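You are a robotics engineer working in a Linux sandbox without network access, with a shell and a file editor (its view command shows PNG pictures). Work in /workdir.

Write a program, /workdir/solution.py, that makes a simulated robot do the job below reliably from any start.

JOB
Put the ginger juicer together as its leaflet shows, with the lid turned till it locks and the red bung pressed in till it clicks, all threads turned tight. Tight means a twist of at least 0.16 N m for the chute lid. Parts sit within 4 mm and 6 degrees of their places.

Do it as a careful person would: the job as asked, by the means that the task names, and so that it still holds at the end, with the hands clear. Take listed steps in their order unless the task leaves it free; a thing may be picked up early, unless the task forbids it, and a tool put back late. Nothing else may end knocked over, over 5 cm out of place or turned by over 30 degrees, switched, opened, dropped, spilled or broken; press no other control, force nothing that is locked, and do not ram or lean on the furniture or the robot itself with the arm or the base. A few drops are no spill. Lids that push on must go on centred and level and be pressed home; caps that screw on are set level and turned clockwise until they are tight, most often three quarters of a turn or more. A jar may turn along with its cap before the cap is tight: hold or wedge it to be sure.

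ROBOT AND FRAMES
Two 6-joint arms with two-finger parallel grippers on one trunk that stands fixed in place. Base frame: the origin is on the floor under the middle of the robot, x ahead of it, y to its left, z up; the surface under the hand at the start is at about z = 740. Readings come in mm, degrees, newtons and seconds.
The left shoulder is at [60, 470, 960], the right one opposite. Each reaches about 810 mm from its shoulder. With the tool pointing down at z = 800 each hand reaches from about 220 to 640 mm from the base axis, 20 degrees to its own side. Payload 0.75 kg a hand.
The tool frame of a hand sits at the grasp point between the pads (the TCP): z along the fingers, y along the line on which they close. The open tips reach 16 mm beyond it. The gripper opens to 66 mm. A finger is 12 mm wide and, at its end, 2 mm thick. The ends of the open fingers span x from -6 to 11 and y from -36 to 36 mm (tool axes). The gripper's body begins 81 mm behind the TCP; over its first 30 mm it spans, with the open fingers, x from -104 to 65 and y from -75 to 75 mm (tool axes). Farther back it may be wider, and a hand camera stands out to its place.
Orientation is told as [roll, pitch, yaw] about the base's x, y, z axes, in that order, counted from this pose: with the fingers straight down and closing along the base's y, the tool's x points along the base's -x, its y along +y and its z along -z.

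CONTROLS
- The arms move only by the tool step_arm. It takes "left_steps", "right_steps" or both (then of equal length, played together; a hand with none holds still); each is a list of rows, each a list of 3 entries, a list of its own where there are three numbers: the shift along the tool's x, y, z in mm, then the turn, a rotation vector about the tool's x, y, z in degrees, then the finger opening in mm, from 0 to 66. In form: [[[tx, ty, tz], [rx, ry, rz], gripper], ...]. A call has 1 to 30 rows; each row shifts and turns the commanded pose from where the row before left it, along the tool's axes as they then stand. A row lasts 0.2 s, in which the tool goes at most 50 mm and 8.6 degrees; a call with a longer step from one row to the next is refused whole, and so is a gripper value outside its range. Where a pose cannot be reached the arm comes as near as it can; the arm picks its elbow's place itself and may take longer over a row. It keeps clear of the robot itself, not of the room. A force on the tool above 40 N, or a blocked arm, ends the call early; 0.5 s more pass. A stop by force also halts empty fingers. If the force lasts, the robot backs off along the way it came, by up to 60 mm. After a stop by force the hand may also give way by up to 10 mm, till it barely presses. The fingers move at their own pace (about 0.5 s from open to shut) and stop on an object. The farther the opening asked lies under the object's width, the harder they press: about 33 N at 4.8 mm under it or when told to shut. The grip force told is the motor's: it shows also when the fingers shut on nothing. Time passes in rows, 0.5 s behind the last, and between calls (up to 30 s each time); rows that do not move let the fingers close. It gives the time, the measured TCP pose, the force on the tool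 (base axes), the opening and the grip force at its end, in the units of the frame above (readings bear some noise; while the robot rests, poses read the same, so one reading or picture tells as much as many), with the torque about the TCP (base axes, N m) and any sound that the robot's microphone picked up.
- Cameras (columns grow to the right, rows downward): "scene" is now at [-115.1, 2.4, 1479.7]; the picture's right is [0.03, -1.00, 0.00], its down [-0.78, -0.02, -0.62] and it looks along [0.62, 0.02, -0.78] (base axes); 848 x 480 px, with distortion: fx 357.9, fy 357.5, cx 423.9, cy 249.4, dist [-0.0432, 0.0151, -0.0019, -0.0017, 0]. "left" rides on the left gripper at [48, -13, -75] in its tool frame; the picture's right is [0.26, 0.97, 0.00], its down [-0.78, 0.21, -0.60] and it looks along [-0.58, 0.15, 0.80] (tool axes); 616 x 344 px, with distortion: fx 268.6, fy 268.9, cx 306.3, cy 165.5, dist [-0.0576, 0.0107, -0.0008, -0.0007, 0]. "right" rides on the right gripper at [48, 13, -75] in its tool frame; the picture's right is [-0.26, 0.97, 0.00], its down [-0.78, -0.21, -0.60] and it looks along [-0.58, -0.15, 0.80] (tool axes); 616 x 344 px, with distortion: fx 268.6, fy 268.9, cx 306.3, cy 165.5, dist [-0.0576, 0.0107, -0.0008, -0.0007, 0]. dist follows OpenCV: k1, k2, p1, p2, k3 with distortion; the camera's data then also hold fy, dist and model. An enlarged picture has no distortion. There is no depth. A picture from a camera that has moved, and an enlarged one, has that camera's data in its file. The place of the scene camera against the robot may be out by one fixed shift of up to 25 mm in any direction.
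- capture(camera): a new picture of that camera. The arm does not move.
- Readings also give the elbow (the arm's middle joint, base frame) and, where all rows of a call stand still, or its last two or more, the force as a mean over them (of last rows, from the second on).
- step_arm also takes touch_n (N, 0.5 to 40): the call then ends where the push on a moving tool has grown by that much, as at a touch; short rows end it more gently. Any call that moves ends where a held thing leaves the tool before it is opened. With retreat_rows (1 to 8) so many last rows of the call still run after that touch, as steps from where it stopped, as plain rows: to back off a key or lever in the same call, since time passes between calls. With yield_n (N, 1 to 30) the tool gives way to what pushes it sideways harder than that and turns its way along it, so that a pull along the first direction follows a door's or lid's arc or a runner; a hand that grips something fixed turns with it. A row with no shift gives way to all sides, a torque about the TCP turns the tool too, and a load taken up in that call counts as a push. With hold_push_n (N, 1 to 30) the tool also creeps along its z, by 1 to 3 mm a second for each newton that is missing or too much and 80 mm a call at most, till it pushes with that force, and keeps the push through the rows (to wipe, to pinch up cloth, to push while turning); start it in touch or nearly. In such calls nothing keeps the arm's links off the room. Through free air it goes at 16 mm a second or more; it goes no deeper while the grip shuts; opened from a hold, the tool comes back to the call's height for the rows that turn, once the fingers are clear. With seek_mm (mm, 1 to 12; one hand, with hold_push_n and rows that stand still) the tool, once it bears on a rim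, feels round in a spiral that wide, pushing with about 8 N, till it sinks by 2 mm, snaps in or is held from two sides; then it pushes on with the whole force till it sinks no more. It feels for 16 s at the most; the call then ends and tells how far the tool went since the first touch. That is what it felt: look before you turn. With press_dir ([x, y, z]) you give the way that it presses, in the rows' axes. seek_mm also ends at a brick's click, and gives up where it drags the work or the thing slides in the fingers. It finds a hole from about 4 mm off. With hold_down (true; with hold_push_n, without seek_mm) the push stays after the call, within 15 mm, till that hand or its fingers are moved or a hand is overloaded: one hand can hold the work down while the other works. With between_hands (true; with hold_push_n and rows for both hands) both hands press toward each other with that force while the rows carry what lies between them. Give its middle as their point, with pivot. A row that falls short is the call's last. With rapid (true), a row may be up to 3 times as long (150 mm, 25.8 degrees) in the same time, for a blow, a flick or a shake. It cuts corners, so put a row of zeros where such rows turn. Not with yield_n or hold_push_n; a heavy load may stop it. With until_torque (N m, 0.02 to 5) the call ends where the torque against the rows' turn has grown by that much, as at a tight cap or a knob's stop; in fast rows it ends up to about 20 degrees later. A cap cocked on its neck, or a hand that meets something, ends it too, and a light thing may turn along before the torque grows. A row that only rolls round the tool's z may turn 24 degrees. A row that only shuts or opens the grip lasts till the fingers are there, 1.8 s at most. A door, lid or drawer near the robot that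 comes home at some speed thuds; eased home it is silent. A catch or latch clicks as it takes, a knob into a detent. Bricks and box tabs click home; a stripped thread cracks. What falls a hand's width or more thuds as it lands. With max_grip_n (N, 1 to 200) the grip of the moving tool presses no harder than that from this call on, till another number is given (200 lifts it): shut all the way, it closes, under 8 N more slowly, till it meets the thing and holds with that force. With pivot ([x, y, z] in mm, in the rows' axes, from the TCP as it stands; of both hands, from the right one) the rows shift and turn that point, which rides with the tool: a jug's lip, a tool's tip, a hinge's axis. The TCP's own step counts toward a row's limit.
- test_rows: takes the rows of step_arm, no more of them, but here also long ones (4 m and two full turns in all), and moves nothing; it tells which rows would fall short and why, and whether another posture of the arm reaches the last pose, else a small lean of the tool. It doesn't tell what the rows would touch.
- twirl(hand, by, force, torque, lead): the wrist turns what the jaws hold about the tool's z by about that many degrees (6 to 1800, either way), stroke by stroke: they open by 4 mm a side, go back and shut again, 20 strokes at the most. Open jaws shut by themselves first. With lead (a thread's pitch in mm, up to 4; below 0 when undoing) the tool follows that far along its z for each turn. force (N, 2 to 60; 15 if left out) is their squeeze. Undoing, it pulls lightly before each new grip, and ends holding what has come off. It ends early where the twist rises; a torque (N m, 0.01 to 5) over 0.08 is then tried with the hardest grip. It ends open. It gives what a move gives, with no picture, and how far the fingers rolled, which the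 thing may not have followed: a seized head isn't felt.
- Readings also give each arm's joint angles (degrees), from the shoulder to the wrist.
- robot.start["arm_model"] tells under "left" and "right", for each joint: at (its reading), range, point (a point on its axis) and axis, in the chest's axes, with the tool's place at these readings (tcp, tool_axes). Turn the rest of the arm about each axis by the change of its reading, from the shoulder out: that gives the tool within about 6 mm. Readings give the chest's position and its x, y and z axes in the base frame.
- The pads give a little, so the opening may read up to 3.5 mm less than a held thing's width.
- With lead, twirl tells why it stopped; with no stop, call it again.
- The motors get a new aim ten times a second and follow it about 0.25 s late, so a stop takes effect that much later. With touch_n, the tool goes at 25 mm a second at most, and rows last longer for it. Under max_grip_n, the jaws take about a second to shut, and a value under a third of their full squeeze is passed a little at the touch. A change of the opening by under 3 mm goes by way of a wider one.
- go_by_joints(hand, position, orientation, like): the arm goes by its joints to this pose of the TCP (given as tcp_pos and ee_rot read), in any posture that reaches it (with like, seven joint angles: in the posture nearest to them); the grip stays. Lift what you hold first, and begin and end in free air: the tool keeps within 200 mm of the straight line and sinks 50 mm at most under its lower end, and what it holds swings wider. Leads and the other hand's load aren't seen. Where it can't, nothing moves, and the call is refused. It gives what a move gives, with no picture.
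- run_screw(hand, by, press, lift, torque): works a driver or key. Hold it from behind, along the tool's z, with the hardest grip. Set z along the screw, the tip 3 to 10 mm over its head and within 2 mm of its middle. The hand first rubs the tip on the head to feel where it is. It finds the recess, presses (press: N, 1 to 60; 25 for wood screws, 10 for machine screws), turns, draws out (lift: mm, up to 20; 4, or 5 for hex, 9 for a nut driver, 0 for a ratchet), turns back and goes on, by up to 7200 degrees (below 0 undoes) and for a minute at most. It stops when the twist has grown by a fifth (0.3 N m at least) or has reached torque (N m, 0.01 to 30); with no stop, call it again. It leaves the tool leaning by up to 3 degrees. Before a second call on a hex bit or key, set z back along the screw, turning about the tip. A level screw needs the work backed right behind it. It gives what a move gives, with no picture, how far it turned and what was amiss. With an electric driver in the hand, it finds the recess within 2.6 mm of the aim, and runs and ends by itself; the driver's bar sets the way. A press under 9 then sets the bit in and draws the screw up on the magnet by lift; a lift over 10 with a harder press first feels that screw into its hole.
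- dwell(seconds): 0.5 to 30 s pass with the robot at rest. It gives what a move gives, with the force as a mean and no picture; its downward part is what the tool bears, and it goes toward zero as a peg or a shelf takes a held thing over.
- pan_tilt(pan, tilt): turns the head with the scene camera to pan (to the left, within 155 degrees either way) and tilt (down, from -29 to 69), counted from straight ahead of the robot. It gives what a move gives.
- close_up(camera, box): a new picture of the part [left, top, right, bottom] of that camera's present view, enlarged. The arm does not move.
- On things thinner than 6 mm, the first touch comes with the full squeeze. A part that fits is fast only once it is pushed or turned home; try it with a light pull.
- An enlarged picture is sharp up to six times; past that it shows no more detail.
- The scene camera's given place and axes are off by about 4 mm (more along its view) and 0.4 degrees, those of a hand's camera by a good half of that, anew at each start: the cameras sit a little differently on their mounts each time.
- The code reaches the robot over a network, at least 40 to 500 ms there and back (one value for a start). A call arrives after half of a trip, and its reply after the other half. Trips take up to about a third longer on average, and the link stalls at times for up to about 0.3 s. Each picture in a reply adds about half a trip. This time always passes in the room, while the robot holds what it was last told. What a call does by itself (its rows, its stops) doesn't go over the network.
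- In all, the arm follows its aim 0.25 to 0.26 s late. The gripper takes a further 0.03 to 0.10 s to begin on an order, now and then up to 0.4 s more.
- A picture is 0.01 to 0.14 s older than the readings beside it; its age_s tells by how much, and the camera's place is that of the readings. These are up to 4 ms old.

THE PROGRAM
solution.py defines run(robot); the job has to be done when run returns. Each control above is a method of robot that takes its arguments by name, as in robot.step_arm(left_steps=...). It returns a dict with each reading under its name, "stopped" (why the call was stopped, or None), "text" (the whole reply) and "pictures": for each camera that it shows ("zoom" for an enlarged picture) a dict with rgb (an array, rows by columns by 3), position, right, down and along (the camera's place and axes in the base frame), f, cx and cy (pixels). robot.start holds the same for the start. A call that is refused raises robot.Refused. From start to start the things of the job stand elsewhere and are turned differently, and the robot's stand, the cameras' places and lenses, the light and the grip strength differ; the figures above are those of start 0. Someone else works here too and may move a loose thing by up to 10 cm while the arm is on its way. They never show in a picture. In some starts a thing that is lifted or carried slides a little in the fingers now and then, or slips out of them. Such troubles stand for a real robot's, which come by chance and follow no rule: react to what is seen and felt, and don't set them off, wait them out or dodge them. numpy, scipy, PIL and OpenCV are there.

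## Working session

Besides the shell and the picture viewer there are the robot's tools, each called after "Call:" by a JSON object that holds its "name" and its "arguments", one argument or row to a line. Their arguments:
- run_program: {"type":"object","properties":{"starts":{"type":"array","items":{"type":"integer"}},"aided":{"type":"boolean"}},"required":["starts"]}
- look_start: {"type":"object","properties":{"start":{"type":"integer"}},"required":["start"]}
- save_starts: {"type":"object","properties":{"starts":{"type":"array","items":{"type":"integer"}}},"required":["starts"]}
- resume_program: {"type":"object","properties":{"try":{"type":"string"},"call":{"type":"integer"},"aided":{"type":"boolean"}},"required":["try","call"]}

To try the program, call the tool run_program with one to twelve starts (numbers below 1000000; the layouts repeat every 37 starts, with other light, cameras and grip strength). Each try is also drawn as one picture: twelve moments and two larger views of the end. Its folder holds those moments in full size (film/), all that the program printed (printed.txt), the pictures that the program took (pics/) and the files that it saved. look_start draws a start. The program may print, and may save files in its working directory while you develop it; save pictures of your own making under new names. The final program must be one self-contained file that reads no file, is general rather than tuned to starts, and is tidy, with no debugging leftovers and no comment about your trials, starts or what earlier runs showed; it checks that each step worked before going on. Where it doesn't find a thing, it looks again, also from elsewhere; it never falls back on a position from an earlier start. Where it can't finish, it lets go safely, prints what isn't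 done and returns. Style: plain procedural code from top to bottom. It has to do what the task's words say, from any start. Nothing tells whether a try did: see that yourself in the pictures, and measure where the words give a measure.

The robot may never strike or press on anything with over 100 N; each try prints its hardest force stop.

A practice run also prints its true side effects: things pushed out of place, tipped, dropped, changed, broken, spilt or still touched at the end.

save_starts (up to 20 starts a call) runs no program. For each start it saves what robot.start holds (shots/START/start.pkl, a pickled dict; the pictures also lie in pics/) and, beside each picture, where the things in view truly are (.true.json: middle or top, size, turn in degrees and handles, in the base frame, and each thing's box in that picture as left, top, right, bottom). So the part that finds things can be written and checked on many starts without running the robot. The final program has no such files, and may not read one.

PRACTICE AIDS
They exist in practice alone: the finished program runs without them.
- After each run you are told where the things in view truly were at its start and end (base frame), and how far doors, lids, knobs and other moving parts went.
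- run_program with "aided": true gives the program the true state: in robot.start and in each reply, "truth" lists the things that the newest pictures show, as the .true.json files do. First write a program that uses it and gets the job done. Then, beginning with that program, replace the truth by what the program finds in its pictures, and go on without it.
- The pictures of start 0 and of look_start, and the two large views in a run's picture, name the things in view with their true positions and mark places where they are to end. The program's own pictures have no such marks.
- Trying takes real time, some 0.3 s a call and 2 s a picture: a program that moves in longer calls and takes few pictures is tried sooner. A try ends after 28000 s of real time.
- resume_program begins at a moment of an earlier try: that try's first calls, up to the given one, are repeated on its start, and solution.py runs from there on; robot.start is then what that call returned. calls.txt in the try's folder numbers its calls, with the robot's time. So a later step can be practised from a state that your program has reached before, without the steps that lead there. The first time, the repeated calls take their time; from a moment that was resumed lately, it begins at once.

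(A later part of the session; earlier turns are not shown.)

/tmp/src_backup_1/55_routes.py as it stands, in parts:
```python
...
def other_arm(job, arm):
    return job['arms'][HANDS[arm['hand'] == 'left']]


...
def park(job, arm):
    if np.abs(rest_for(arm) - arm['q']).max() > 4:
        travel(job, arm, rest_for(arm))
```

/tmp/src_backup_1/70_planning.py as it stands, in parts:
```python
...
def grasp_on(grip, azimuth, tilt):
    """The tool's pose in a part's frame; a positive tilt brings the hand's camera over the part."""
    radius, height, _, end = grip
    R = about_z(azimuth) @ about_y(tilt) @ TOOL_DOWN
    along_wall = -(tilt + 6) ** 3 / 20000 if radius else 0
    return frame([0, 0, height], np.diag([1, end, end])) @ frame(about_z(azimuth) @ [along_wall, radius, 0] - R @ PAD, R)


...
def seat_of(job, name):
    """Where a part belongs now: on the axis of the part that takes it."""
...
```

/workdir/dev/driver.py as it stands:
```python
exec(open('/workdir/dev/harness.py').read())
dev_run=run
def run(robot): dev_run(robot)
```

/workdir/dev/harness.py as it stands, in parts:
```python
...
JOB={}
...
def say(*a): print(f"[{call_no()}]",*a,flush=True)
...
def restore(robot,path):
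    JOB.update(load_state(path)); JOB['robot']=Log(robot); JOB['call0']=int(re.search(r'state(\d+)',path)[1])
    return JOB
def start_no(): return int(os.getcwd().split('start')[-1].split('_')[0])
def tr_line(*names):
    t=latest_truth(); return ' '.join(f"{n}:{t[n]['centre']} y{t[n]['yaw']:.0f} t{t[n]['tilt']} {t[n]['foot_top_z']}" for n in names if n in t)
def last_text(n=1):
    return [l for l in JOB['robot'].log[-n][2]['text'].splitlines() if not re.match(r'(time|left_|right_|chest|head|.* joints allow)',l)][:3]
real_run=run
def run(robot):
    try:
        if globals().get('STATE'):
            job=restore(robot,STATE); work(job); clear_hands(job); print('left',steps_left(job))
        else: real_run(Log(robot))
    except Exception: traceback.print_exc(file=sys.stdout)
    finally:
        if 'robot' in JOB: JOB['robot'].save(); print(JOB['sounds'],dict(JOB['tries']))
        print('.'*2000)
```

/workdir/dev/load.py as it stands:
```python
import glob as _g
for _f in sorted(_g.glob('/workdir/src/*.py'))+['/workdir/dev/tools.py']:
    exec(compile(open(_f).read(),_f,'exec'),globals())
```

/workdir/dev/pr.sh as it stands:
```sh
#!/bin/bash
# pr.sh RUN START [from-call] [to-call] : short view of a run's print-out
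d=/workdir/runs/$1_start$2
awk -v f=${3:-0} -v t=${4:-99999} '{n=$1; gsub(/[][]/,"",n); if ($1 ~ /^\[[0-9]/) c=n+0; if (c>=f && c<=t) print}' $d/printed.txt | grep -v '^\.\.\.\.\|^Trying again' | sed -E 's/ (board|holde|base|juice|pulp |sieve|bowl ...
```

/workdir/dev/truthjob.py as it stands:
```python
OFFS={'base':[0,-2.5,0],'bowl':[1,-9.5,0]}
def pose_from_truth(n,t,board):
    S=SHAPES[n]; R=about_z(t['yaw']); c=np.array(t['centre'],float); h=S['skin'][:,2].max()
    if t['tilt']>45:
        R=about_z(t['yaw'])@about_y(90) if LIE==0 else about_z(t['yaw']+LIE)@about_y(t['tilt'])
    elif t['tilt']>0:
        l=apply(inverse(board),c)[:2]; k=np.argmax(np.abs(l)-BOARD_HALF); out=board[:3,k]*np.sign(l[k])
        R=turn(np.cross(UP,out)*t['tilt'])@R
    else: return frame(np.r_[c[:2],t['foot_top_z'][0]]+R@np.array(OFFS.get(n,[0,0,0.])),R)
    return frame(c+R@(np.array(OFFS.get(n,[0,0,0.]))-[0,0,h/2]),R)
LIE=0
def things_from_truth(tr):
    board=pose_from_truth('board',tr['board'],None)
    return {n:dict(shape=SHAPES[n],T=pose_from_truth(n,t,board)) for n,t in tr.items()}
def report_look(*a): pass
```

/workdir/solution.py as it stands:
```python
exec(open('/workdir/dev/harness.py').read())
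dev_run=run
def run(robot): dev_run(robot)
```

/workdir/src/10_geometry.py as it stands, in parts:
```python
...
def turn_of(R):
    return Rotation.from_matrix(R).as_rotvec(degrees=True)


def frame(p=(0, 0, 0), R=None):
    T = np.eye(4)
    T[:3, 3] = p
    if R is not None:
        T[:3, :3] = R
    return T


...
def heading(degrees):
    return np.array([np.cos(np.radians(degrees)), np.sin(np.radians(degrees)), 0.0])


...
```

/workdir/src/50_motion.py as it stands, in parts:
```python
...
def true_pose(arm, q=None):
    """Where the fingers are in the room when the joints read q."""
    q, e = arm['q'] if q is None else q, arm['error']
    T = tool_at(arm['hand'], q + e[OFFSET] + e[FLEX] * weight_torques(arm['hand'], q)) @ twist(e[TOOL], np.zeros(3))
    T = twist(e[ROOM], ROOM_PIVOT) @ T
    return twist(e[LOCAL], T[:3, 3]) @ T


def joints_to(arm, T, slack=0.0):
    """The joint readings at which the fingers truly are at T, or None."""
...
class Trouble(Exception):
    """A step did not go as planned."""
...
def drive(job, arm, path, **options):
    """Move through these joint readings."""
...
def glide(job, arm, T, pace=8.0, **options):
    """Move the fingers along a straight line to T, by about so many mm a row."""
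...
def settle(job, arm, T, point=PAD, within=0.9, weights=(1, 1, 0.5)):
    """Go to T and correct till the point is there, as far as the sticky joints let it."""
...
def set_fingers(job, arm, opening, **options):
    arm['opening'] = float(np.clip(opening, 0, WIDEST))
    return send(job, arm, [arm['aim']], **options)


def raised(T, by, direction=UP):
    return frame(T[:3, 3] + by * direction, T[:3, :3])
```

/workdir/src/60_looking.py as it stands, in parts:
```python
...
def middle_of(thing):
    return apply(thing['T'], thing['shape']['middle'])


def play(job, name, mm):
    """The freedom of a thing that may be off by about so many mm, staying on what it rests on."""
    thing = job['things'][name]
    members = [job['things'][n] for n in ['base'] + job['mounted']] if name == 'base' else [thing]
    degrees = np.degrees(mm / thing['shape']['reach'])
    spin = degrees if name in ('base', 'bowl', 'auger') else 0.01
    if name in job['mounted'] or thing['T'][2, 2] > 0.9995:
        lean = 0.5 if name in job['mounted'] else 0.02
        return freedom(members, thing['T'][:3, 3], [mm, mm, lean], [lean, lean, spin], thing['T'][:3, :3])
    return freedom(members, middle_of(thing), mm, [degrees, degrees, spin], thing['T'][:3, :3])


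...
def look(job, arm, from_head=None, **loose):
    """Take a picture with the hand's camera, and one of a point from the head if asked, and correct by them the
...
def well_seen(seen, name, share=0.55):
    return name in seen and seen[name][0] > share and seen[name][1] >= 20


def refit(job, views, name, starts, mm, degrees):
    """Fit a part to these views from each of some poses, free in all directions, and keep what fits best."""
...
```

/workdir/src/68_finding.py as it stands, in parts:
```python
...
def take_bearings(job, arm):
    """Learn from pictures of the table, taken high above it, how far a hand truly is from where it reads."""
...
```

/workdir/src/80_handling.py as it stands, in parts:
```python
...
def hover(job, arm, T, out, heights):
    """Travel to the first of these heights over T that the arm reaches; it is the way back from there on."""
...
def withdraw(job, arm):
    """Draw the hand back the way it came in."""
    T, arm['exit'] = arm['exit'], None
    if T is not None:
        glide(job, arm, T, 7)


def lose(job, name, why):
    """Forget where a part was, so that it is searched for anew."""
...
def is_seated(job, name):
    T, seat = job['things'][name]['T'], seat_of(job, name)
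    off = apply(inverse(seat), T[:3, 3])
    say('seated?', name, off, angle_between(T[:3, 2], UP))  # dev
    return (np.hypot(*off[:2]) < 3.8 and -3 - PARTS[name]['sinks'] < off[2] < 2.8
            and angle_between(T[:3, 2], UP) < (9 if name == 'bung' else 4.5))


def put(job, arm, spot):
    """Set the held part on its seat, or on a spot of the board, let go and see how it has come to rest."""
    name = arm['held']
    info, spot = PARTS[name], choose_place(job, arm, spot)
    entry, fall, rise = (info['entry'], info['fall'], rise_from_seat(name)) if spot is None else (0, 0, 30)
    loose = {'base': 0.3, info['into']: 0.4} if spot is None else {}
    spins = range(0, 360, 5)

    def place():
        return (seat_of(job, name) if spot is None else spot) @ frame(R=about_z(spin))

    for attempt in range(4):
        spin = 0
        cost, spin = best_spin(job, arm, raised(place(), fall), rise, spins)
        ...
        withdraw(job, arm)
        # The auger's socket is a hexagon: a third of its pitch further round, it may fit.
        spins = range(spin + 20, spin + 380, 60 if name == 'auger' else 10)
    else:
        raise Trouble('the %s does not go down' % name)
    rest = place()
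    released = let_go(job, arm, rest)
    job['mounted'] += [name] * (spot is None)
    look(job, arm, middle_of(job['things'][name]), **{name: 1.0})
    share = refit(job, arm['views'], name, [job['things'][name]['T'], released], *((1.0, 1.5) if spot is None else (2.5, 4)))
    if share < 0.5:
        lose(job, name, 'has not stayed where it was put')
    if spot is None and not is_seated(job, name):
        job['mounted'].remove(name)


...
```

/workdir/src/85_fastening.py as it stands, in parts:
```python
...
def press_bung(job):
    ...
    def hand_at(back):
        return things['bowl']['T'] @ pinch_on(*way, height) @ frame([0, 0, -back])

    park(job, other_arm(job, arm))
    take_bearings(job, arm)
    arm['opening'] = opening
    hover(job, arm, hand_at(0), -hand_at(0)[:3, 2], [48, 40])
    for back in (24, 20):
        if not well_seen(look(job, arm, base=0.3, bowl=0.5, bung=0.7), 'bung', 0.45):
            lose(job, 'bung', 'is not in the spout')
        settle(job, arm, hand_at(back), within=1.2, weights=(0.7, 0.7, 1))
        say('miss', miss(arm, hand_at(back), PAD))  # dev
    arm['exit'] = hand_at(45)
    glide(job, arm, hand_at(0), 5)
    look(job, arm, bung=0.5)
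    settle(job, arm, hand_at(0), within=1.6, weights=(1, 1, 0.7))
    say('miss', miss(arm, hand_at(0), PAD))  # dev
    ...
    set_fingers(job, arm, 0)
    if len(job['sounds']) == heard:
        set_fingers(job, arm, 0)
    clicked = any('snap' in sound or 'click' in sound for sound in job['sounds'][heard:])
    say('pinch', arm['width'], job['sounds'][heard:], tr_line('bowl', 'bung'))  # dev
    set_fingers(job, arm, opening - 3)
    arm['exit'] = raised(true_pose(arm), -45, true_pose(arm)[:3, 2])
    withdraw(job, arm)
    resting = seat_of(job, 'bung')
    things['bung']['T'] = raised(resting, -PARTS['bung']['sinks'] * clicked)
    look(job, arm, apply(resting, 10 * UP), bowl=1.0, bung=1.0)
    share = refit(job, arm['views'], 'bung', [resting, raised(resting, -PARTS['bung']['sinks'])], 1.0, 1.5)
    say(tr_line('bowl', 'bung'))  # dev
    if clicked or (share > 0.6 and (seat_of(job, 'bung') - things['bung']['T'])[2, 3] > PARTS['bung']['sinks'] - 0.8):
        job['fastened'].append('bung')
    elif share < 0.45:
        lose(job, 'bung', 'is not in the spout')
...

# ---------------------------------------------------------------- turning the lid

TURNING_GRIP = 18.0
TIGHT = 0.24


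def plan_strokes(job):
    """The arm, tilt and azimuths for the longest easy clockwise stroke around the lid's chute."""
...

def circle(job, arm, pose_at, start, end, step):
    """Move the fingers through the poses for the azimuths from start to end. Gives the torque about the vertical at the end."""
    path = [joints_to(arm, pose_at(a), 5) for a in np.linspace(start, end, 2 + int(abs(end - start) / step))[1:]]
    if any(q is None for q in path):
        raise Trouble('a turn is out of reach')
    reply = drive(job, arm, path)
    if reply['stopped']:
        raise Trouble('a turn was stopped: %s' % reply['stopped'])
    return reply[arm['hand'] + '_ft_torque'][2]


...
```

```bash
cd /workdir; python - <<'EOF'
p='src/60_looking.py'; s=open(p).read()
s=s.replace('''def play(job, name, mm):''','''def carried_by(job, name):
    """A thing and all the mounted parts that ride on it."""
    return [name] + [n for rider in job['mounted'] if PARTS[rider]['into'] == name for n in carried_by(job, rider)]


def under(name):
    """The things that a mounted part rides on, each with how far it may have slid since the last look (mm)."""
    into = PARTS[name]['into']
    return {'base': 0.3} if into == 'base' else {into: 0.9 if into == 'bowl' else 0.4, **under(into)}


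def play(job, name, mm):''')
s=s.replace("""    members = [job['things'][n] for n in ['base'] + job['mounted']] if name == 'base' else [thing]
""","""    members = [job['things'][n] for n in carried_by(job, name)]
""")
s=s.replace("""        lean = 0.5 if name in job['mounted'] else 0.02
""","""        lean = min(0.5 * mm, 0.4) if name in job['mounted'] else 0.02
""")
open(p,'w').write(s)

p='src/80_handling.py'; s=open(p).read()
s=s.replace("loose = {'base': 0.3, info['into']: 0.4} if spot is None else {}","loose = under(name) if spot is None else {}")
s=s.replace("look(job, arm, middle_of(job['things'][name]), **{name: 1.0})","look(job, arm, middle_of(job['things'][name]), **{name: 1.0}, **loose)")
open(p,'w').write(s)

p='src/85_fastening.py'; s=open(p).read()
a=s.index("    resting = seat_of(job, 'bung')"); b=s.index("# ---------------------------------------------------------------- turning")
s=s[:a]+'''    things['bung']['T'] = raised(seat_of(job, 'bung'), -PARTS['bung']['sinks'] * clicked)
    seen = look(job, arm, middle_of(things['bung']), bung=0.5, **under('bung'))
    say(tr_line('bowl', 'bung'))  # dev
    if clicked and well_seen(seen, 'bung', 0.45):
        return job['fastened'].append('bung')
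    resting = seat_of(job, 'bung')
    if refit(job, arm['views'], 'bung', [resting, raised(resting, -PARTS['bung']['sinks'])], 1.0, 1.5) < 0.45:
        lose(job, 'bung', 'is not in the spout')
    if not is_seated(job, 'bung'):
        job['mounted'].remove('bung')
    elif clicked or job['tries']['fasten', 'bung'] > 2 and (resting - things['bung']['T'])[2, 3] > PARTS['bung']['sinks'] - 1.5:
        job['fastened'].append('bung')


'''+s[b:]
s=s.replace("look(job, arm, base=0.3, bowl=0.5, bung=0.7)","look(job, arm, bung=0.7, **under('bung'))")
a=s.index("def circle(")
s=s[:a]+'''def circle(job, arm, pose_at, start, end, step, **options):
    """Move the fingers through the poses for the azimuths from start to end."""
    path = [joints_to(arm, pose_at(a), 5) for a in np.linspace(start, end, 2 + int(abs(end - start) / step))[1:]]
    if any(q is None for q in path):
        raise Trouble('a turn is out of reach')
    return drive(job, arm, path, **options)


def turn_lid(job):
    """Turn the lid clockwise by its chute, stroke by stroke, till the twist stops two strokes running near their start.

    The grip is limited, so that the pads slip before anything is strained.
    """
    lid, grip = job['things']['lid'], PARTS['lid']['grips'][0]
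    arm, tilt, start, end = plan_strokes(job)
    say('STROKES', arm['hand'], tilt, start - end)  # dev

    def hand_at(azimuth, height=-1.0):
        return frame(lid['T'][:3, 3] + height * UP - 2.5 * np.sign(tilt) * heading(azimuth)) @ grasp_on(grip, azimuth, tilt)

    park(job, other_arm(job, arm))
    take_bearings(job, arm)
    arm['opening'] = WIDEST
    hover(job, arm, hand_at(end), UP, [36, 26])
    look(job, arm, lid=0.7, **under('lid'))
    settle(job, arm, hand_at(end, 22), within=2.0)
    glide(job, arm, hand_at(end))
    azimuth, turned, stops = end, 0.0, 0
    while stops < 2 and turned < 1100:
        for goal in np.linspace(azimuth, start, 2 + int((start - azimuth) / 50))[1:]:
            circle(job, arm, hand_at, azimuth, goal, 7.0)
            azimuth, arm['exit'] = goal, hand_at(goal, 25)
            if not well_seen(look(job, arm, lid=0.7), 'lid'):
                raise Trouble('the lid is not to be seen')
        settle(job, arm, hand_at(start, 0), within=1.4)
        set_fingers(job, arm, 0, max_grip_n=TURNING_GRIP)
        before = true_pose(arm)
        reply = circle(job, arm, hand_at, start, end, 3.5, until_torque=TIGHT)
        stroke = -turn_of(true_pose(arm)[:3, :3] @ before[:3, :3].T)[2]
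        gripped = abs(arm['width'] - grip[2]) < 5
        say('stroke', round(turned), round(stroke), arm['width'], last_force(arm['hand']), last_text(), tr_line('bowl', 'lid'))  # dev
        set_fingers(job, arm, WIDEST, max_grip_n=200)
        azimuth, turned, arm['exit'] = start - stroke, turned + max(stroke, 40), raised(true_pose(arm), 26)
        stops = stops + 1 if gripped and 'torque' in str(reply['stopped']) and stroke < 25 else 0
        lid['T'][2, 3] = max(lid['T'][2, 3] - LID_LEAD * stroke / 360, seat_of(job, 'lid')[2, 3] - PARTS['lid']['sinks'])
    withdraw(job, arm)
    look(job, arm, middle_of(lid), lid=1.0, **under('lid'))
    refit(job, arm['views'], 'lid', [lid['T']], 1.0, 1.5)
    say(tr_line('base', 'bowl', 'lid'))  # dev
    if stops < 2 or not is_seated(job, 'lid'):
        raise Trouble('the lid does not get tight')
    job['fastened'].append('lid')
'''
s=s.replace("TIGHT = 0.24\n","TIGHT = 0.28\nLID_LEAD = 6.0\n")
open(p,'w').write(s)
EOF
cat > dev/res.sh <<'EOF'
#!/bin/bash
# res.sh RUN START CALL : driver that resumes from a saved state
printf "STATE='/workdir/runs/%s_start%s/state%03d.pkl'\n" $1 $2 $3 > /workdir/solution.py; cat /workdir/dev/driver.py >> /workdir/solution.py
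EOF
sed -i "s/^    return JOB$/    for h,a in JOB['arms'].items(): a['joints']=a.get('joints',robot.start.get(h+'_joint angles'))\n    return JOB/" dev/harness.py; bash dev/res.sh 028 2 331; sed -n 330,333p runs/028_start2/calls.txt
```

```text
330 536.8 s capture
331 536.9 s close_up
332 545.9 s step_arm
333 547.4 s step_arm
```

Call:
{"name": "resume_program", "arguments": {
  "try": "028_start2",
  "call": 331,
  "aided": true
}}

```text
start 2: the program ran to its end; ended at 561 s after 12 calls; force stops 0; side effects: jc lid is still touched; picture: runs/030_start2/film.png
truly, at the start (base frame, mm): juicer base middle [552.0, -24.0, 816.0], turned -54.0 degrees; juice cup middle [580.0, -243.0, 788.0], turned -91.0 degrees; froth sieve middle [459.0, -425.0, 752.0], turned -145.0 degrees; pulp cup middle [360.0, -202.0, 788.0], turned 94.0 degrees; juicing bowl middle [603.0, 246.0, 783.0], turned 6.0 degrees; wiper cage middle [421.0, 349.0, 777.0], turned -36.0 degrees; strainer screen middle [404.0, 195.0, 779.0], turned 46.0 degrees; juicer auger middle [289.0, 371.0, 773.0], turned -167.0 degrees; feed hopper middle [328.0, -30.0, 768.0], turned 110.0 degrees; ginger pusher middle [308.0, -274.0, 791.0], turned 76.0 degrees; spout bung middle [353.0, -341.0, 769.0], turned -91.0 degrees; chute lid middle [574.0, -360.0, 778.0], turned 84.0 degrees; juicer prep board middle [472.0, -17.0, 746.0], turned -91.0 degrees; bung holder middle [353.0, -341.0, 759.0], turned -91.0 degrees
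truly, at the end (base frame, mm): juicer base middle [552.0, -24.0, 816.0], turned -54.0 degrees; juice cup middle [492.0, 56.0, 798.0], turned -83.0 degrees; froth sieve middle [491.0, 57.0, 832.0], turned -33.0 degrees; pulp cup middle [609.0, -106.0, 798.0], turned 5.0 degrees; juicing bowl middle [557.0, -17.0, 883.0], turned -56.0 degrees; wiper cage middle [549.0, -25.0, 882.0], turned 32.0 degrees; strainer screen middle [551.0, -25.0, 885.0], turned -65.0 degrees; juicer auger middle [550.0, -25.0, 885.0], turned 120.0 degrees; feed hopper middle [328.0, -30.0, 768.0], turned 110.0 degrees; ginger pusher middle [308.0, -274.0, 791.0], turned 76.0 degrees; spout bung middle [507.0, 40.0, 889.0], turned 50.0 degrees; chute lid middle [550.0, -24.0, 933.0], turned 101.0 degrees; juicer prep board middle [472.0, -17.0, 746.0], turned -91.0 degrees; juicer leaflet middle [829.0, 27.0, 873.0], turned -93.0 degrees; bung holder middle [353.0, -340.0, 759.0], turned -91.0 degrees
 1, ('mount', 'pulp cup'): 1, ('mount', 'pulp cup', 'lifted'): 1, ('mount', 'sieve'): 2, ('mount', 'sieve', 'lifted'): 2, ('mount', 'bowl'): 1, ('mount', 'bowl', 'lifted'): 1, ('mount', 'bung'): 1, ('mount', 'bung', 'lifted'): 1, ('fasten', 'bung'): 1, ('mount', 'cage'): 1, ('mount', 'cage', 'lifted'): 1, ('mount', 'strainer'): 1, ('mount', 'strainer', 'lifted'): 1, ('mount', 'auger'): 3, ('mount', 'auger', 'lifted'): 2, ('mount', 'lid'): 1, ('mount', 'lid', 'lifted'): 1, ('fasten', 'lid'): 1}
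................................................................................................................................................................................................................................................................................................................................................................................................................................................................................................................................................................................................................................................................................................................................................................................................................................................................................................................................................................................................................................................................................................................................................................................................................................................................................................................................................................................................................................................................................................................................................................................................................................................................................................................................................................................................................................................................................................................................................................................................................................................................................
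```

```bash
cd /workdir; bash dev/pr.sh 030 2 | tail -22 | cut -c1-200
```

```text
[331] STEP [('fasten', 'lid')] 2
[331] STROKES right -44 85.0
[334] look r all=0.93/180 shift [-0.2 0.5 -0. 0.1 -0.1 0.1] lid: e [-0.4 0.3 0.4] tilt 0.1/0 foot 908.0
[338] look r all=0.90/256 shift [-0.2 0.6 0.1 -0. 0.1 0.2] lid: e [-0.4 0.2 0.4] tilt 0.1/0 foot 908.0
[340] look r bung=0.32/21 all=0.87/278 shift [-1.7 -0.3 -0.1 -0.1 0.1 0.2] lid: e [-1.1 0.2 0.4] tilt 0.1/0 foot 908.0
[341] nudge [0.89 0. 0.19]
Traceback (most recent call last):
 File "<string>", line 54, in run
 File "/workdir/src/90_main.py", line 61, in work
 FASTENING[name](job)
 ~~~~~~~~~~~~~~~^^^^^
 File "/workdir/src/85_fastening.py", line 145, in turn_lid
 say('stroke', round(turned), round(stroke), arm['width'], last_force(arm['hand']), last_text(), tr_line('bowl', 'lid')) # dev
 ^^^^^^^^^^
NameError: name 'last_force' is not defined
['heard: snap'] {('mount', 'juice cup'): 1, ('mount', 'juice cup', 'lifted'): 1, ('mount', 'pulp cup'): 1, ('mount', 'pulp cup', 'lifted'): 1, ('mount', 'sieve'): 2, ('mount', 'sieve', 'lifted'): 2, (
```

```bash
cd /workdir; python - <<'EOF'
p='dev/harness.py'; s=open(p).read()
s=s.replace("real_run=run","""def last_force(h):
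    r=[r for n,k,r in JOB['robot'].log if h+'_ft_force' in r][-1]; return r[h+'_ft_force'],r[h+'_ft_torque']
real_run=run""")
s=s.replace("print(JOB['sounds'],dict(JOB['tries']))","print(JOB['sounds'],{k[1]:v for k,v in JOB['tries'].items() if len(k)==2 and v>1})")
open(p,'w').write(s)
EOF
```

```text
(no output)
```

Call:
{"name": "resume_program", "arguments": {
  "try": "028_start2",
  "call": 331,
  "aided": true
}}

```text
start 2: the program ran to its end; ended at 752 s after 130 calls; force stops 0; side effects: none; picture: runs/031_start2/film.png
truly, at the start (base frame, mm): juicer base middle [552.0, -24.0, 816.0], turned -54.0 degrees; juice cup middle [580.0, -243.0, 788.0], turned -91.0 degrees; froth sieve middle [459.0, -425.0, 752.0], turned -145.0 degrees; pulp cup middle [360.0, -202.0, 788.0], turned 94.0 degrees; juicing bowl middle [603.0, 246.0, 783.0], turned 6.0 degrees; wiper cage middle [421.0, 349.0, 777.0], turned -36.0 degrees; strainer screen middle [404.0, 195.0, 779.0], turned 46.0 degrees; juicer auger middle [289.0, 371.0, 773.0], turned -167.0 degrees; feed hopper middle [328.0, -30.0, 768.0], turned 110.0 degrees; ginger pusher middle [308.0, -274.0, 791.0], turned 76.0 degrees; spout bung middle [353.0, -341.0, 769.0], turned -91.0 degrees; chute lid middle [574.0, -360.0, 778.0], turned 84.0 degrees; juicer prep board middle [472.0, -17.0, 746.0], turned -91.0 degrees; bung holder middle [353.0, -341.0, 759.0], turned -91.0 degrees
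truly, at the end (base frame, mm): juicer base middle [552.0, -24.0, 816.0], turned -54.0 degrees; juice cup middle [492.0, 56.0, 798.0], turned -83.0 degrees; froth sieve middle [491.0, 57.0, 832.0], turned -33.0 degrees; pulp cup middle [609.0, -106.0, 798.0], turned 5.0 degrees; juicing bowl middle [556.0, -19.0, 883.0], turned -56.0 degrees; wiper cage middle [547.0, -26.0, 882.0], turned 32.0 degrees; strainer screen middle [549.0, -27.0, 884.0], turned -65.0 degrees; feed hopper middle [549.0, -26.0, 957.0], turned 16.0 degrees; ginger pusher middle [549.0, -26.0, 956.0], turned 149.0 degrees; spout bung middle [505.0, 38.0, 889.0], turned 50.0 degrees; chute lid middle [548.0, -25.0, 931.0], turned 4.0 degrees; bung holder middle [353.0, -340.0, 759.0], turned -91.0 degrees
 [ 0.05 -0.69  1.29]
[458] look r board=1.00/72 base=0.84/238 bowl=0.61/161 lid=0.83/274 pulp =0.94/102 pushe=0.91/208 cage=0.43/124 bung=0.80/91 hoppe=0.91/278 all=0.82/1570 shift [ 0.2  0.1  0.1 -0.   0.  -0. ]  pusher: e [-0.9  0.6  0.9] tilt 0.1/0 foot 917.0
[458] refit pusher [(89, 0.93, array([549.1, -12.7, 918.3]), 0.2), (87, 0.92, array([549.1, -12.7, 918.4]), 0.2)]
[458] seated? pusher [ 0.42 -0.35  1.34] 0.2331348267459128
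left []
['heard: snap'] {'sieve': 2, 'auger': 3, 'pusher': 3}
................................................................................................................................................................................................................................................................................................................................................................................................................................................................................................................................................................................................................................................................................................................................................................................................................................................................................................................................................................................................................................................................................................................................................................................................................................................................................................................................................................................................................................................................................................................................................................................................................................................................................................................................................................................................................................................................................................................................................................................................................................................................................
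```

```bash
cd /workdir; bash dev/pr.sh 031 2 341 | grep -v nudge | cut -c1-330 | head -50
```

```text
[343] stroke 0 85 47.2 ([-15.6, -18.9, -0.7], [0.19, -0.06, 0.19]) [] bowl:[558.0, -17.0, 883.0] y-56 t0 [852.0, 914.0] lid:[550.0, -23.0, 933.0] y101 t0 [907.0, 959.0]
[346] look r all=0.89/256 shift [0. -0.6 0.2 -0.1 -0. 0.3] lid: e [-0.6 -0.8 0.2] tilt 0.1/0 foot 907.0
[348] look r bung=0.42/27 all=0.85/282 shift [-0.2 -0.1 0.4 -0.1 0.2 0.1] lid: e [-0.1 -0. 0.5] tilt 0.2/0 foot 907.0
[351] stroke 85 84 47.4 ([-16.3, -20.6, 0.2], [0.28, -0.07, 0.39]) [] bowl:[558.0, -17.0, 883.0] y-56 t1 [851.0, 915.0] lid:[550.0, -23.0, 932.0] y17 t1 [905.0, 958.0]
[354] look r all=0.90/253 shift [0.1 0.2 0.4 -0.1 0.1 0.1] lid: e [-0.4 -0.3 1.] tilt 0.2/0 foot 905.0
[356] look r bung=0.48/28 all=0.88/286 shift [-0.1 0.3 0.4 -0.2 0.2 0.] lid: e [0. 0.5 1.3] tilt 0.2/0 foot 905.0
[359] stroke 169 14 48.2 ([-12.8, -7.6, -2.6], [0.04, -0.32, -0.16]) ['stopped in row 5 (right hand): the torque grew by the amount asked; the commanded pose is now the measured one'] bowl:[557.0, -18.0, 883.0] y-56 t0 [
[362] look r bung=0.37/24 all=0.85/276 shift [0.6 1. 0.8 -0.2 0.1 0.2] lid: e [0.6 1.6 1.4] tilt 0.3/0 foot 905.0
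[365] stroke 209 7 47.2 ([-16.1, -9.3, -0.7], [-0.02, -0.27, -0.14]) ['stopped in row 4 (right hand): the torque grew by the amount asked; the commanded pose is now the measured one'] bowl:[555.0, -19.0, 884.0] y-56 t1 [
[369] look r bowl=0.68/167 cage=0.36/131 bung=0.65/120 all=0.78/1338 shift [-1.2 -0.3 -0.6 0. 0. -0.] lid: e [-0.7 0.5 0.7] tilt 0.1/0 foot 905.0
[369] refit lid [(160, 0.88, ([548.2, -11.6, 905.]), 0.2)]
[369] base:[552.0, -24.0, 816.0] y-54 t0 [752.0, 880.0] bowl:[556.0, -19.0, 883.0] y-56 t0 [852.0, 914.0] lid:[548.0, -25.0, 931.0] y4 t0 [905.0, 957.0]
[369] seated? lid [-1.16 -0.01 -2.97] 0.15667014059657838
[369] STEP [('mount', 'hopper')] 6
[369] PLAN hopper right (0, 27, 59.0, 1) tilt 37 cost 0.7 
[372] look r all=0.95/215 shift [0. -0.1 -0.5 -0.1 0.1 -0.] hopper: e [-1. 0.2 0.] tilt 0.0/0 foot 752.0
[375] look r all=0.93/213 shift [0. 0.1 0.3 -0.1 0.1 -0.] hopper: e [-1. 0.1 -0.] tilt 0.0/0 foot 752.0
[377] take miss [0.69 0.18 1.57]
[378] width 57.0
[380] look r shift [0. 0. 0. 0. 0. 0.] hopper: e [-0.7 -0.5 0.5] tilt 0.2/0 foot 781.0
[384] look r strai=0.32/28 cage=0.38/127 bung=0.64/100 auger=0.46/177 all=0.72/1403 shift [-0.6 0.4 -0.1 -0.1 0.1 -0.] hopper: e [-1. 0.2 1.1] tilt 0.2/0 foot 975.0
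[385] hover miss [0.64 -0.63 0.07]
[387] look r bowl=0.64/156 strai=0.50/28 cage=0.36/124 auger=0.54/176 all=0.72/1390 shift [-0.2 -0.1 0.1 -0. -0. -0.] hopper: e [-1.2 0.8 0.8] tilt 0.3/0 foot 964.0
[389] hover miss [-0.11 0.01 -1.22]
[391] look r strai=0.45/31 bung=0.60/39 auger=0.63/173 all=0.72/434 shift [-0.2 -0.2 -0.9 0.1 -0. -0.] hopper: e [-1. 0.4 -0.] tilt 0.2/0 foot 949.0
[391] entry miss [-0.41 -1.06 -0.02]
[393] look r strai=0.51/33 bung=0.65/53 auger=0.59/167 all=0.68/442 shift [-0.1 0.1 -0.1 0.1 -0. -0.] hopper: e [-1.2 0.2 -0.2] tilt 0.0/0 foot 941.0
[393] seat miss hopper [-0.65 -0.24 -0.24]
[397] look r bowl=0.69/202 strai=0.41/30 cage=0.38/121 bung=0.62/172 auger=0.52/164 all=0.75/1963 shift [0.3 0.1 -0. -0.1 0. 0.1] hopper: e [-0.4 0.3 0.5] tilt 0.2/0 foot 941.0
[397] refit hopper [(138, 0.9, ([548.4, -11.8, 941.6]), 0.4), (137, 0.9, ([548.4, -11.8, 941.6]), 0.4)]
[397] seated? hopper [0.02 -0.3 0.63] 0.4182591026277929
[397] STEP [('mount', 'pusher')] 18
[397] PLAN pusher right (0, 65, 24.0, 1) tilt 44 cost 0.8 
[400] look r all=0.96/292 shift [0.1 -0.9 0. -0. -0.1 0.] pusher: e [0.6 -1. 0.] tilt 0.0/0 foot 752.0
[402] look r all=0.94/268 shift [-0. -0.1 0.1 0. -0. 0.] pusher: e [0.6 -1.2 0.] tilt 0.0/0 foot 752.0
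[404] take miss [-0.05 0.1 0.78]
[405] width 22.7
[407] look r all=0.97/143 shift [0.2 -0.1 0.7 0.1 -0. -0.] pusher: e [0.5 -1.5 1.1] tilt 0.7/0 foot 781.0
[411] look r bowl=0.57/109 cage=0.31/65 auger=0.61/58 all=0.80/1228 shift [-0.5 0.2 -0.4 -0. -0.1 0.1] pusher: e [-1.1 0.3 1.5] tilt 12.9/13 foot 980.0
[411] TROUBLE a straight move is out of reach ['5.96 times; it has an f, cx and cy of its own']
[413] look r auger=0.66/55 all=0.86/345 shift [0.1 0.2 -0.1 -0. -0. 0.] pusher: e [-1.1 0.1 0.5] tilt 12.8/13 foot 979.0
[419] SURVEY missing [] fix [-0.99 -12.97] bung:e3
[419] STEP [('mount', 'pusher')] 24
[422] look r all=0.98/40 shift [0.2 -0.5 0.4 -0. -0.1 -0.3] pusher: e [-0.5 -0.8 0.2] tilt 4.9/5 foot 770.0
[423] hover miss [-0.38 1.7 -1.23]
[424] look r shift [-0.1 0. 0.1 0. 0. 0.] pusher: e [-0.8 -1.3 0.5] tilt 0.2/0 foot 757.0
[424] hover miss [-0.38 0.92 2.47]
[428] look r shift [0. 0.1 0.1 0. -0. 0.] pusher: e [-0.5 -1.3 0.4] tilt 0.1/0 foot 752.0
[428] seat miss pusher [-0.05 1.11 0.43]
[432] look r board=0.51/55 all=0.79/225 shift [0.6 0.5 -0. -0. 0.1 -0.1] pusher: e [-0.3 -0.6 0.] tilt 0.0/0 foot 752.0
```

```bash
cd /workdir; cp dev/driver.py solution.py; (for i in $(seq 1 120); do echo "$(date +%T) $(free -m | awk '/Mem/{print $3}') $(pgrep -c python)"; sleep 30; done > /tmp/mem.txt 2>&1 &)
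```

```text
(no output)
```

Call:
{"name": "run_program", "arguments": {
  "starts": [0,3,7,10,22,30],
  "aided": true
}}

```text
start 0: the program ran to its end; ended at 878 s after 450 calls; force stops 0; side effects: none; picture: runs/032_start0/film.png
truly, at the start (base frame, mm): juicer base middle [476.0, 58.0, 816.0], turned -177.0 degrees; juice cup middle [626.0, -222.0, 788.0], turned 3.0 degrees; froth sieve middle [320.0, -245.0, 764.0], turned 24.0 degrees; pulp cup middle [453.0, -217.0, 788.0], turned 36.0 degrees; juicing bowl middle [563.0, 306.0, 783.0], turned -169.0 degrees; wiper cage middle [353.0, 392.0, 772.0], turned 102.0 degrees; strainer screen middle [565.0, -71.0, 779.0], turned 175.0 degrees; juicer auger middle [359.0, 233.0, 780.0], turned 164.0 degrees; feed hopper middle [334.0, -126.0, 768.0], turned 143.0 degrees; ginger pusher middle [426.0, -60.0, 791.0], turned -14.0 degrees; spout bung middle [357.0, -342.0, 769.0], turned -91.0 degrees; chute lid middle [450.0, -417.0, 775.0], turned 62.0 degrees; bung holder middle [357.0, -342.0, 759.0], turned -91.0 degrees; juicer prep board middle [479.0, -20.0, 746.0], turned -91.0 degrees
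truly, at the end (base frame, mm): juicer base middle [476.0, 58.0, 816.0], turned -177.0 degrees; juice cup middle [576.0, 65.0, 798.0], turned 101.0 degrees; froth sieve middle [577.0, 65.0, 832.0], turned 147.0 degrees; pulp cup middle [378.0, 57.0, 798.0], turned 74.0 degrees; juicing bowl middle [478.0, 52.0, 883.0], turned -178.0 degrees; wiper cage middle [477.0, 62.0, 882.0], turned -15.0 degrees; strainer screen middle [477.0, 62.0, 884.0], turned 170.0 degrees; feed hopper middle [478.0, 62.0, 957.0], turned 159.0 degrees; ginger pusher middle [478.0, 61.0, 956.0], turned -42.0 degrees; spout bung middle [554.0, 64.0, 889.0], turned -70.0 degrees; chute lid middle [477.0, 62.0, 931.0], turned 23.0 degrees; bung holder middle [356.0, -343.0, 759.0], turned -91.0 degrees
51 bowl=0.86/203 lid=0.79/314 pulp =0.80/130 pushe=0.90/194 cage=0.61/86 bung=0.81/98 sieve=0.94/134 hoppe=0.93/272 holde=1.00/83 juice=0.79/49 all=0.86/2032 shift [ 0.2 -0.2 -0.  -0.   0.1 -0. ]  pusher: e [-0.3  0.4  0.7] tilt 0.2/0 foot 917.0
[447] refit pusher [(77, 0.9, array([475.1,  76.6, 918.2]), 0.3), (79, 0.9, array([475.1,  76.6, 918.2]), 0.3)]
[447] seated? pusher [0.13 0.1  1.21] 0.3064133736066724
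The juicer is put together.
['heard: snap'] {'juice cup': 3, 'sieve': 2, 'bung': 2}
................................................................................................................................................................................................................................................................................................................................................................................................................................................................................................................................................................................................................................................................................................................................................................................................................................................................................................................................................................................................................................................................................................................................................................................................................................................................................................................................................................................................................................................................................................................................................................................................................................................................................................................................................................................................................................................................................................................................................................................................................................................................................

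start 3: the program ran to its end; ended at 1111 s after 704 calls; force stops 0; side effects: none; picture: runs/032_start3/film.png
truly, at the start (base frame, mm): juicer base middle [584.0, 78.0, 816.0], turned 70.0 degrees; juice cup middle [471.0, -243.0, 788.0], turned -24.0 degrees; froth sieve middle [419.0, -112.0, 764.0], turned 70.0 degrees; pulp cup middle [425.0, 83.0, 788.0], turned 175.0 degrees; juicing bowl middle [628.0, 411.0, 783.0], turned -60.0 degrees; wiper cage middle [474.0, 475.0, 774.0], turned 100.0 degrees; strainer screen middle [322.0, 228.0, 779.0], turned 12.0 degrees; juicer auger middle [292.0, 327.0, 773.0], turned 88.0 degrees; feed hopper middle [422.0, 176.0, 768.0], turned -18.0 degrees; ginger pusher middle [335.0, -339.0, 760.0], turned -4.0 degrees; spout bung middle [365.0, -245.0, 769.0], turned -90.0 degrees; chute lid middle [594.0, -299.0, 778.0], turned 104.0 degrees; bung holder middle [365.0, -245.0, 759.0], turned -90.0 degrees; juicer prep board middle [480.0, 80.0, 746.0], turned -90.0 degrees
truly, at the end (base frame, mm): juicer base middle [586.0, 78.0, 816.0], turned 69.0 degrees; juice cup middle [552.0, -16.0, 798.0], turned 66.0 degrees; froth sieve middle [551.0, -17.0, 832.0], turned 134.0 degrees; pulp cup middle [623.0, 169.0, 798.0], turned -166.0 degrees; juicing bowl middle [577.0, 80.0, 883.0], turned 69.0 degrees; wiper cage middle [586.0, 78.0, 882.0], turned 124.0 degrees; strainer screen middle [586.0, 78.0, 884.0], turned -69.0 degrees; feed hopper middle [587.0, 77.0, 957.0], turned 76.0 degrees; ginger pusher middle [586.0, 76.0, 956.0], turned 95.0 degrees; spout bung middle [558.0, 6.0, 889.0], turned 2.0 degrees; chute lid middle [586.0, 77.0, 931.0], turned -112.0 degrees
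=0.98/66 base=0.79/145 bowl=0.86/179 lid=0.79/285 pulp =0.95/103 cage=0.15/65 bung=0.82/81 sieve=0.90/39 hoppe=0.94/287 pushe=0.89/219 all=0.84/1484 shift [-0.1 -0.1 -0.1  0.   0.1 -0. ]  pusher: e [ 0.9 -0.   0.5] tilt 0.2/0 foot 917.0
[701] refit pusher [(83, 0.88, array([597.2,  86.8, 917.7]), 0.4), (82, 0.88, array([597.2,  86.7, 917.8]), 0.4)]
[701] seated? pusher [0.06 0.46 0.69] 0.4363873620548327
The juicer is put together.
['heard: snap'] {'bowl': 2, 'auger': 6, 'lid': 2, 'pusher': 2}
.............................................................................................................................................................................................................................................................................................................................................................................................................................................................................................................................................................................................................................................................................................................................................................................................................................................................................................................................................................................................................................................................................................................................................................................................................................................................................................................................................................................................................................................................................................................................................................................................................................................................................................................................................................................................................................................................................................................................................................................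...................................................................................................

start 7: the program ran to its end; ended at 767 s after 436 calls; force stops 0; side effects: none; picture: runs/032_start7/film.png
truly, at the start (base frame, mm): juicer base middle [543.0, 30.0, 816.0], turned -90.0 degrees; juice cup middle [673.0, -83.0, 782.0], turned -42.0 degrees; froth sieve middle [589.0, -182.0, 764.0], turned 47.0 degrees; pulp cup middle [469.0, -203.0, 788.0], turned -76.0 degrees; juicing bowl middle [628.0, 346.0, 783.0], turned -89.0 degrees; wiper cage middle [455.0, 438.0, 772.0], turned -40.0 degrees; strainer screen middle [393.0, 50.0, 779.0], turned -21.0 degrees; juicer auger middle [295.0, 253.0, 774.0], turned -158.0 degrees; feed hopper middle [354.0, -157.0, 768.0], turned 81.0 degrees; ginger pusher middle [437.0, -129.0, 791.0], turned -173.0 degrees; spout bung middle [365.0, -295.0, 769.0], turned -90.0 degrees; chute lid middle [589.0, -372.0, 774.0], turned -16.0 degrees; bung holder middle [365.0, -295.0, 759.0], turned -90.0 degrees; juicer prep board middle [480.0, 30.0, 746.0], turned -90.0 degrees
truly, at the end (base frame, mm): juicer base middle [543.0, 30.0, 816.0], turned -90.0 degrees; juice cup middle [541.0, 128.0, 798.0], turned -80.0 degrees; froth sieve middle [540.0, 129.0, 832.0], turned 137.0 degrees; pulp cup middle [541.0, -69.0, 798.0], turned -91.0 degrees; juicing bowl middle [549.0, 32.0, 883.0], turned -91.0 degrees; wiper cage middle [539.0, 32.0, 882.0], turned -152.0 degrees; strainer screen middle [539.0, 31.0, 884.0], turned -36.0 degrees; feed hopper middle [540.0, 30.0, 957.0], turned 97.0 degrees; ginger pusher middle [540.0, 30.0, 956.0], turned -158.0 degrees; spout bung middle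 [541.0, 108.0, 889.0], turned 88.0 degrees; chute lid middle [540.0, 31.0, 931.0], turned -72.0 degrees; bung holder middle [364.0, -295.0, 759.0], turned -90.0 degrees
34 bowl=0.86/221 lid=0.81/316 pulp =0.85/192 juice=1.00/18 pushe=0.88/208 cage=0.57/135 bung=0.80/89 hoppe=0.89/275 sieve=0.98/139 holde=0.81/42 all=0.84/1965 shift [ 0.1  0.  -0.2  0.  -0.   0.1]  pusher: e [0.5 0.1 0.6] tilt 0.2/0 foot 917.0
[433] refit pusher [(83, 0.89, array([549.4,  40.1, 918.1]), 0.2), (80, 0.88, array([549.3,  40.1, 918.1]), 0.2)]
[433] seated? pusher [0.66 0.3  1.07] 0.2042548507930724
The juicer is put together.
['heard: snap'] {'juice cup': 2, 'sieve': 2, 'bung': 2}
...................................................................................................................................................................................................................................................................................................................................................................................................................................................................................................................................................................................................................................................................................................................................................................................................................................................................................................................................................................................................................................................................................................................................................................................................................................................................................................................................................................................................................................................................................................................................................................................................................................................................................................................................................................................................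.............................................................................................................................................................................................................................................................................

start 10: the program ran to its end; ended at 861 s after 448 calls; force stops 0; side effects: none; picture: runs/032_start10/film.png
truly, at the start (base frame, mm): juicer base middle [493.0, 30.0, 816.0], turned -90.0 degrees; juice cup middle [660.0, -168.0, 768.0], turned 84.0 degrees; froth sieve middle [299.0, -156.0, 764.0], turned 160.0 degrees; pulp cup middle [394.0, -193.0, 788.0], turned 180.0 degrees; juicing bowl middle [551.0, 296.0, 783.0], turned -45.0 degrees; wiper cage middle [296.0, 142.0, 777.0], turned -138.0 degrees; strainer screen middle [344.0, 24.0, 779.0], turned 100.0 degrees; juicer auger middle [245.0, 368.0, 774.0], turned 153.0 degrees; feed hopper middle [424.0, -385.0, 756.0], turned -109.0 degrees; ginger pusher middle [301.0, -67.0, 791.0], turned 23.0 degrees; spout bung middle [315.0, -295.0, 769.0], turned -90.0 degrees; chute lid middle [522.0, -260.0, 778.0], turned -5.0 degrees; juicer prep board middle [430.0, 30.0, 746.0], turned -90.0 degrees; bung holder middle [315.0, -295.0, 759.0], turned -90.0 degrees
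truly, at the end (base frame, mm): juicer base middle [493.0, 30.0, 816.0], turned -90.0 degrees; juice cup middle [491.0, 129.0, 798.0], turned -19.0 degrees; froth sieve middle [492.0, 129.0, 832.0], turned 160.0 degrees; pulp cup middle [491.0, -69.0, 798.0], turned 90.0 degrees; juicing bowl middle [499.0, 32.0, 883.0], turned -91.0 degrees; wiper cage middle [490.0, 32.0, 882.0], turned -83.0 degrees; strainer screen middle [490.0, 31.0, 884.0], turned 127.0 degrees; feed hopper middle [490.0, 32.0, 957.0], turned 26.0 degrees; ginger pusher middle [491.0, 33.0, 956.0], turned 78.0 degrees; spout bung middle [491.0, 108.0, 889.0], turned 26.0 degrees; chute lid middle [490.0, 31.0, 931.0], turned -105.0 degrees; bung holder middle [315.0, -295.0, 759.0], turned -90.0 degrees
0.76/226 bowl=0.81/211 lid=0.71/316 pulp =0.86/210 pushe=0.90/171 cage=0.51/121 bung=0.78/140 sieve=0.97/180 hoppe=0.91/273 holde=0.96/83 juice=0.97/47 all=0.82/2040 shift [ 0.   0.1 -0.2 -0.   0.   0. ]  pusher: e [-0.5 -0.5  0.8] tilt 0.1/0 foot 917.0
[445] refit pusher [(74, 0.9, array([485.1,  21.3, 918.5]), 0.3), (73, 0.89, array([485.2,  21.3, 918.5]), 0.3)]
[445] seated? pusher [-0.82  0.72  1.48] 0.2948096312150029
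The juicer is put together.
['heard: snap'] {'juice cup': 4, 'bung': 2}
................................................................................................................................................................................................................................................................................................................................................................................................................................................................................................................................................................................................................................................................................................................................................................................................................................................................................................................................................................................................................................................................................................................................................................................................................................................................................................................................................................................................................................................................................................................................................................................................................................................................................................................................................................................................................................................................................................................................................................................................................................................................................

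start 22: the program ran to its end; ended at 894 s after 455 calls; force stops 0; side effects: none; picture: runs/032_start22/film.png
truly, at the start (base frame, mm): juicer base middle [493.0, 30.0, 816.0], turned -90.0 degrees; juice cup middle [341.0, -98.0, 788.0], turned 22.0 degrees; froth sieve middle [332.0, -226.0, 764.0], turned 29.0 degrees; pulp cup middle [389.0, -334.0, 788.0], turned -47.0 degrees; juicing bowl middle [548.0, 276.0, 783.0], turned -23.0 degrees; wiper cage middle [349.0, 182.0, 777.0], turned 114.0 degrees; strainer screen middle [347.0, 59.0, 779.0], turned 38.0 degrees; juicer auger middle [373.0, 436.0, 773.0], turned -168.0 degrees; ginger pusher middle [622.0, -112.0, 779.0], turned 94.0 degrees; spout bung middle [315.0, -295.0, 769.0], turned -90.0 degrees; chute lid middle [498.0, -316.0, 778.0], turned 83.0 degrees; juicer prep board middle [430.0, 30.0, 746.0], turned -90.0 degrees; bung holder middle [315.0, -295.0, 759.0], turned -90.0 degrees
truly, at the end (base frame, mm): juicer base middle [492.0, 30.0, 816.0], turned -90.0 degrees; juice cup middle [491.0, 128.0, 798.0], turned 57.0 degrees; froth sieve middle [490.0, 128.0, 832.0], turned -15.0 degrees; pulp cup middle [491.0, -68.0, 798.0], turned -127.0 degrees; juicing bowl middle [499.0, 32.0, 883.0], turned -91.0 degrees; wiper cage middle [489.0, 31.0, 882.0], turned 42.0 degrees; strainer screen middle [490.0, 31.0, 884.0], turned 43.0 degrees; juicer auger middle [490.0, 30.0, 885.0], turned 81.0 degrees; feed hopper middle [616.0, 37.0, 762.0], turned -76.0 degrees; ginger pusher middle [622.0, -112.0, 779.0], turned 94.0 degrees; spout bung middle [491.0, 109.0, 889.0], turned -111.0 degrees; chute lid middle [489.0, 32.0, 931.0], turned 19.0 degrees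; bung holder middle [315.0, -295.0, 759.0], turned -90.0 degrees
 of its own']
Trying again: no hand can take the hopper to its place
[445] SURVEY missing [] fix [-7.96 12.13] 
[445] STEP [('mount', 'hopper')] 320
[445] TROUBLE no hand can take the hopper to its place ['2.89 times; it has an f, cx and cy of its own']
Trying again: no hand can take the hopper to its place
[453] SURVEY missing [] fix [-7.96 12.13] 
[453] STEP [('mount', 'hopper')] 347
Not done: mount the hopper, mount the pusher
['heard: snap'] {'sieve': 2, 'bowl': 2, 'bung': 2, 'hopper': 10}
...........................................................................................................................................................................................................................................................................................................................................................................................................................................................................................................................................................................................................................................................................................................................................................................................................................................................................................................................................................................................................................................................................................................................................................................................................................................................................................................................................................................................................................................................................................................................................................................................................................................................................................................................................................................................................................................................................................................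.....................................................................................................................................................................

start 30: the program ran to its end; ended at 951 s after 442 calls; force stops 0; side effects: none; picture: runs/032_start30/film.png
truly, at the start (base frame, mm): juicer base middle [491.0, 133.0, 816.0], turned -91.0 degrees; juice cup middle [619.0, 112.0, 782.0], turned -97.0 degrees; froth sieve middle [298.0, -1.0, 764.0], turned 63.0 degrees; pulp cup middle [284.0, -276.0, 781.0], turned 6.0 degrees; juicing bowl middle [558.0, 454.0, 783.0], turned 77.0 degrees; wiper cage middle [416.0, 500.0, 777.0], turned -38.0 degrees; strainer screen middle [308.0, 257.0, 779.0], turned -2.0 degrees; juicer auger middle [443.0, 312.0, 780.0], turned 6.0 degrees; feed hopper middle [331.0, 131.0, 768.0], turned 135.0 degrees; ginger pusher middle [420.0, -121.0, 791.0], turned 60.0 degrees; spout bung middle [307.0, -188.0, 769.0], turned -91.0 degrees; chute lid middle [513.0, -284.0, 773.0], turned -49.0 degrees; bung holder middle [307.0, -188.0, 759.0], turned -91.0 degrees; juicer prep board middle [429.0, 135.0, 746.0], turned -91.0 degrees
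truly, at the end (base frame, mm): juicer base middle [491.0, 133.0, 816.0], turned -91.0 degrees; juice cup middle [492.0, 232.0, 798.0], turned -129.0 degrees; froth sieve middle [491.0, 232.0, 832.0], turned 42.0 degrees; pulp cup middle [488.0, 35.0, 798.0], turned -30.0 degrees; juicing bowl middle [497.0, 135.0, 883.0], turned -93.0 degrees; wiper cage middle [488.0, 136.0, 882.0], turned -2.0 degrees; strainer screen middle [488.0, 136.0, 884.0], turned -72.0 degrees; juicer auger middle [489.0, 134.0, 895.0], turned 6.0 degrees; feed hopper middle [331.0, 131.0, 768.0], turned 135.0 degrees; ginger pusher middle [420.0, -121.0, 791.0], turned 60.0 degrees; spout bung middle [491.0, 212.0, 889.0], turned -143.0 degrees; chute lid middle [513.0, -284.0, 773.0], turned -49.0 degrees
.99/127 cage=0.76/121 bung=0.80/79 hoppe=0.84/113 strai=0.61/175 all=0.78/1682 shift [-0.2 -0.  -0.1  0.   0.  -0. ] 
[432] SURVEY missing ['auger'] fix [ -8.27 -11.38] 
[432] TROUBLE the auger is nowhere to be seen ['taken']
Trying again: the auger is nowhere to be seen
[440] SURVEY missing ['auger'] fix [ -8.27 -11.38] 
[440] STEP [('mount', 'auger')] 246
Not done: mount the auger, mount the lid, fasten the lid, mount the hopper, mount the pusher
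['heard: snap'] {'juice cup': 2, 'auger': 10}
................................................................................................................................................................................................................................................................................................................................................................................................................................................................................................................................................................................................................................................................................................................................................................................................................................................................................................................................................................................................................................................................................................................................................................................................................................................................................................................................................................................................................................................................................................................................................................................................................................................................................................................................................................................................................................................................................................................................................................................................................................................................................
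```

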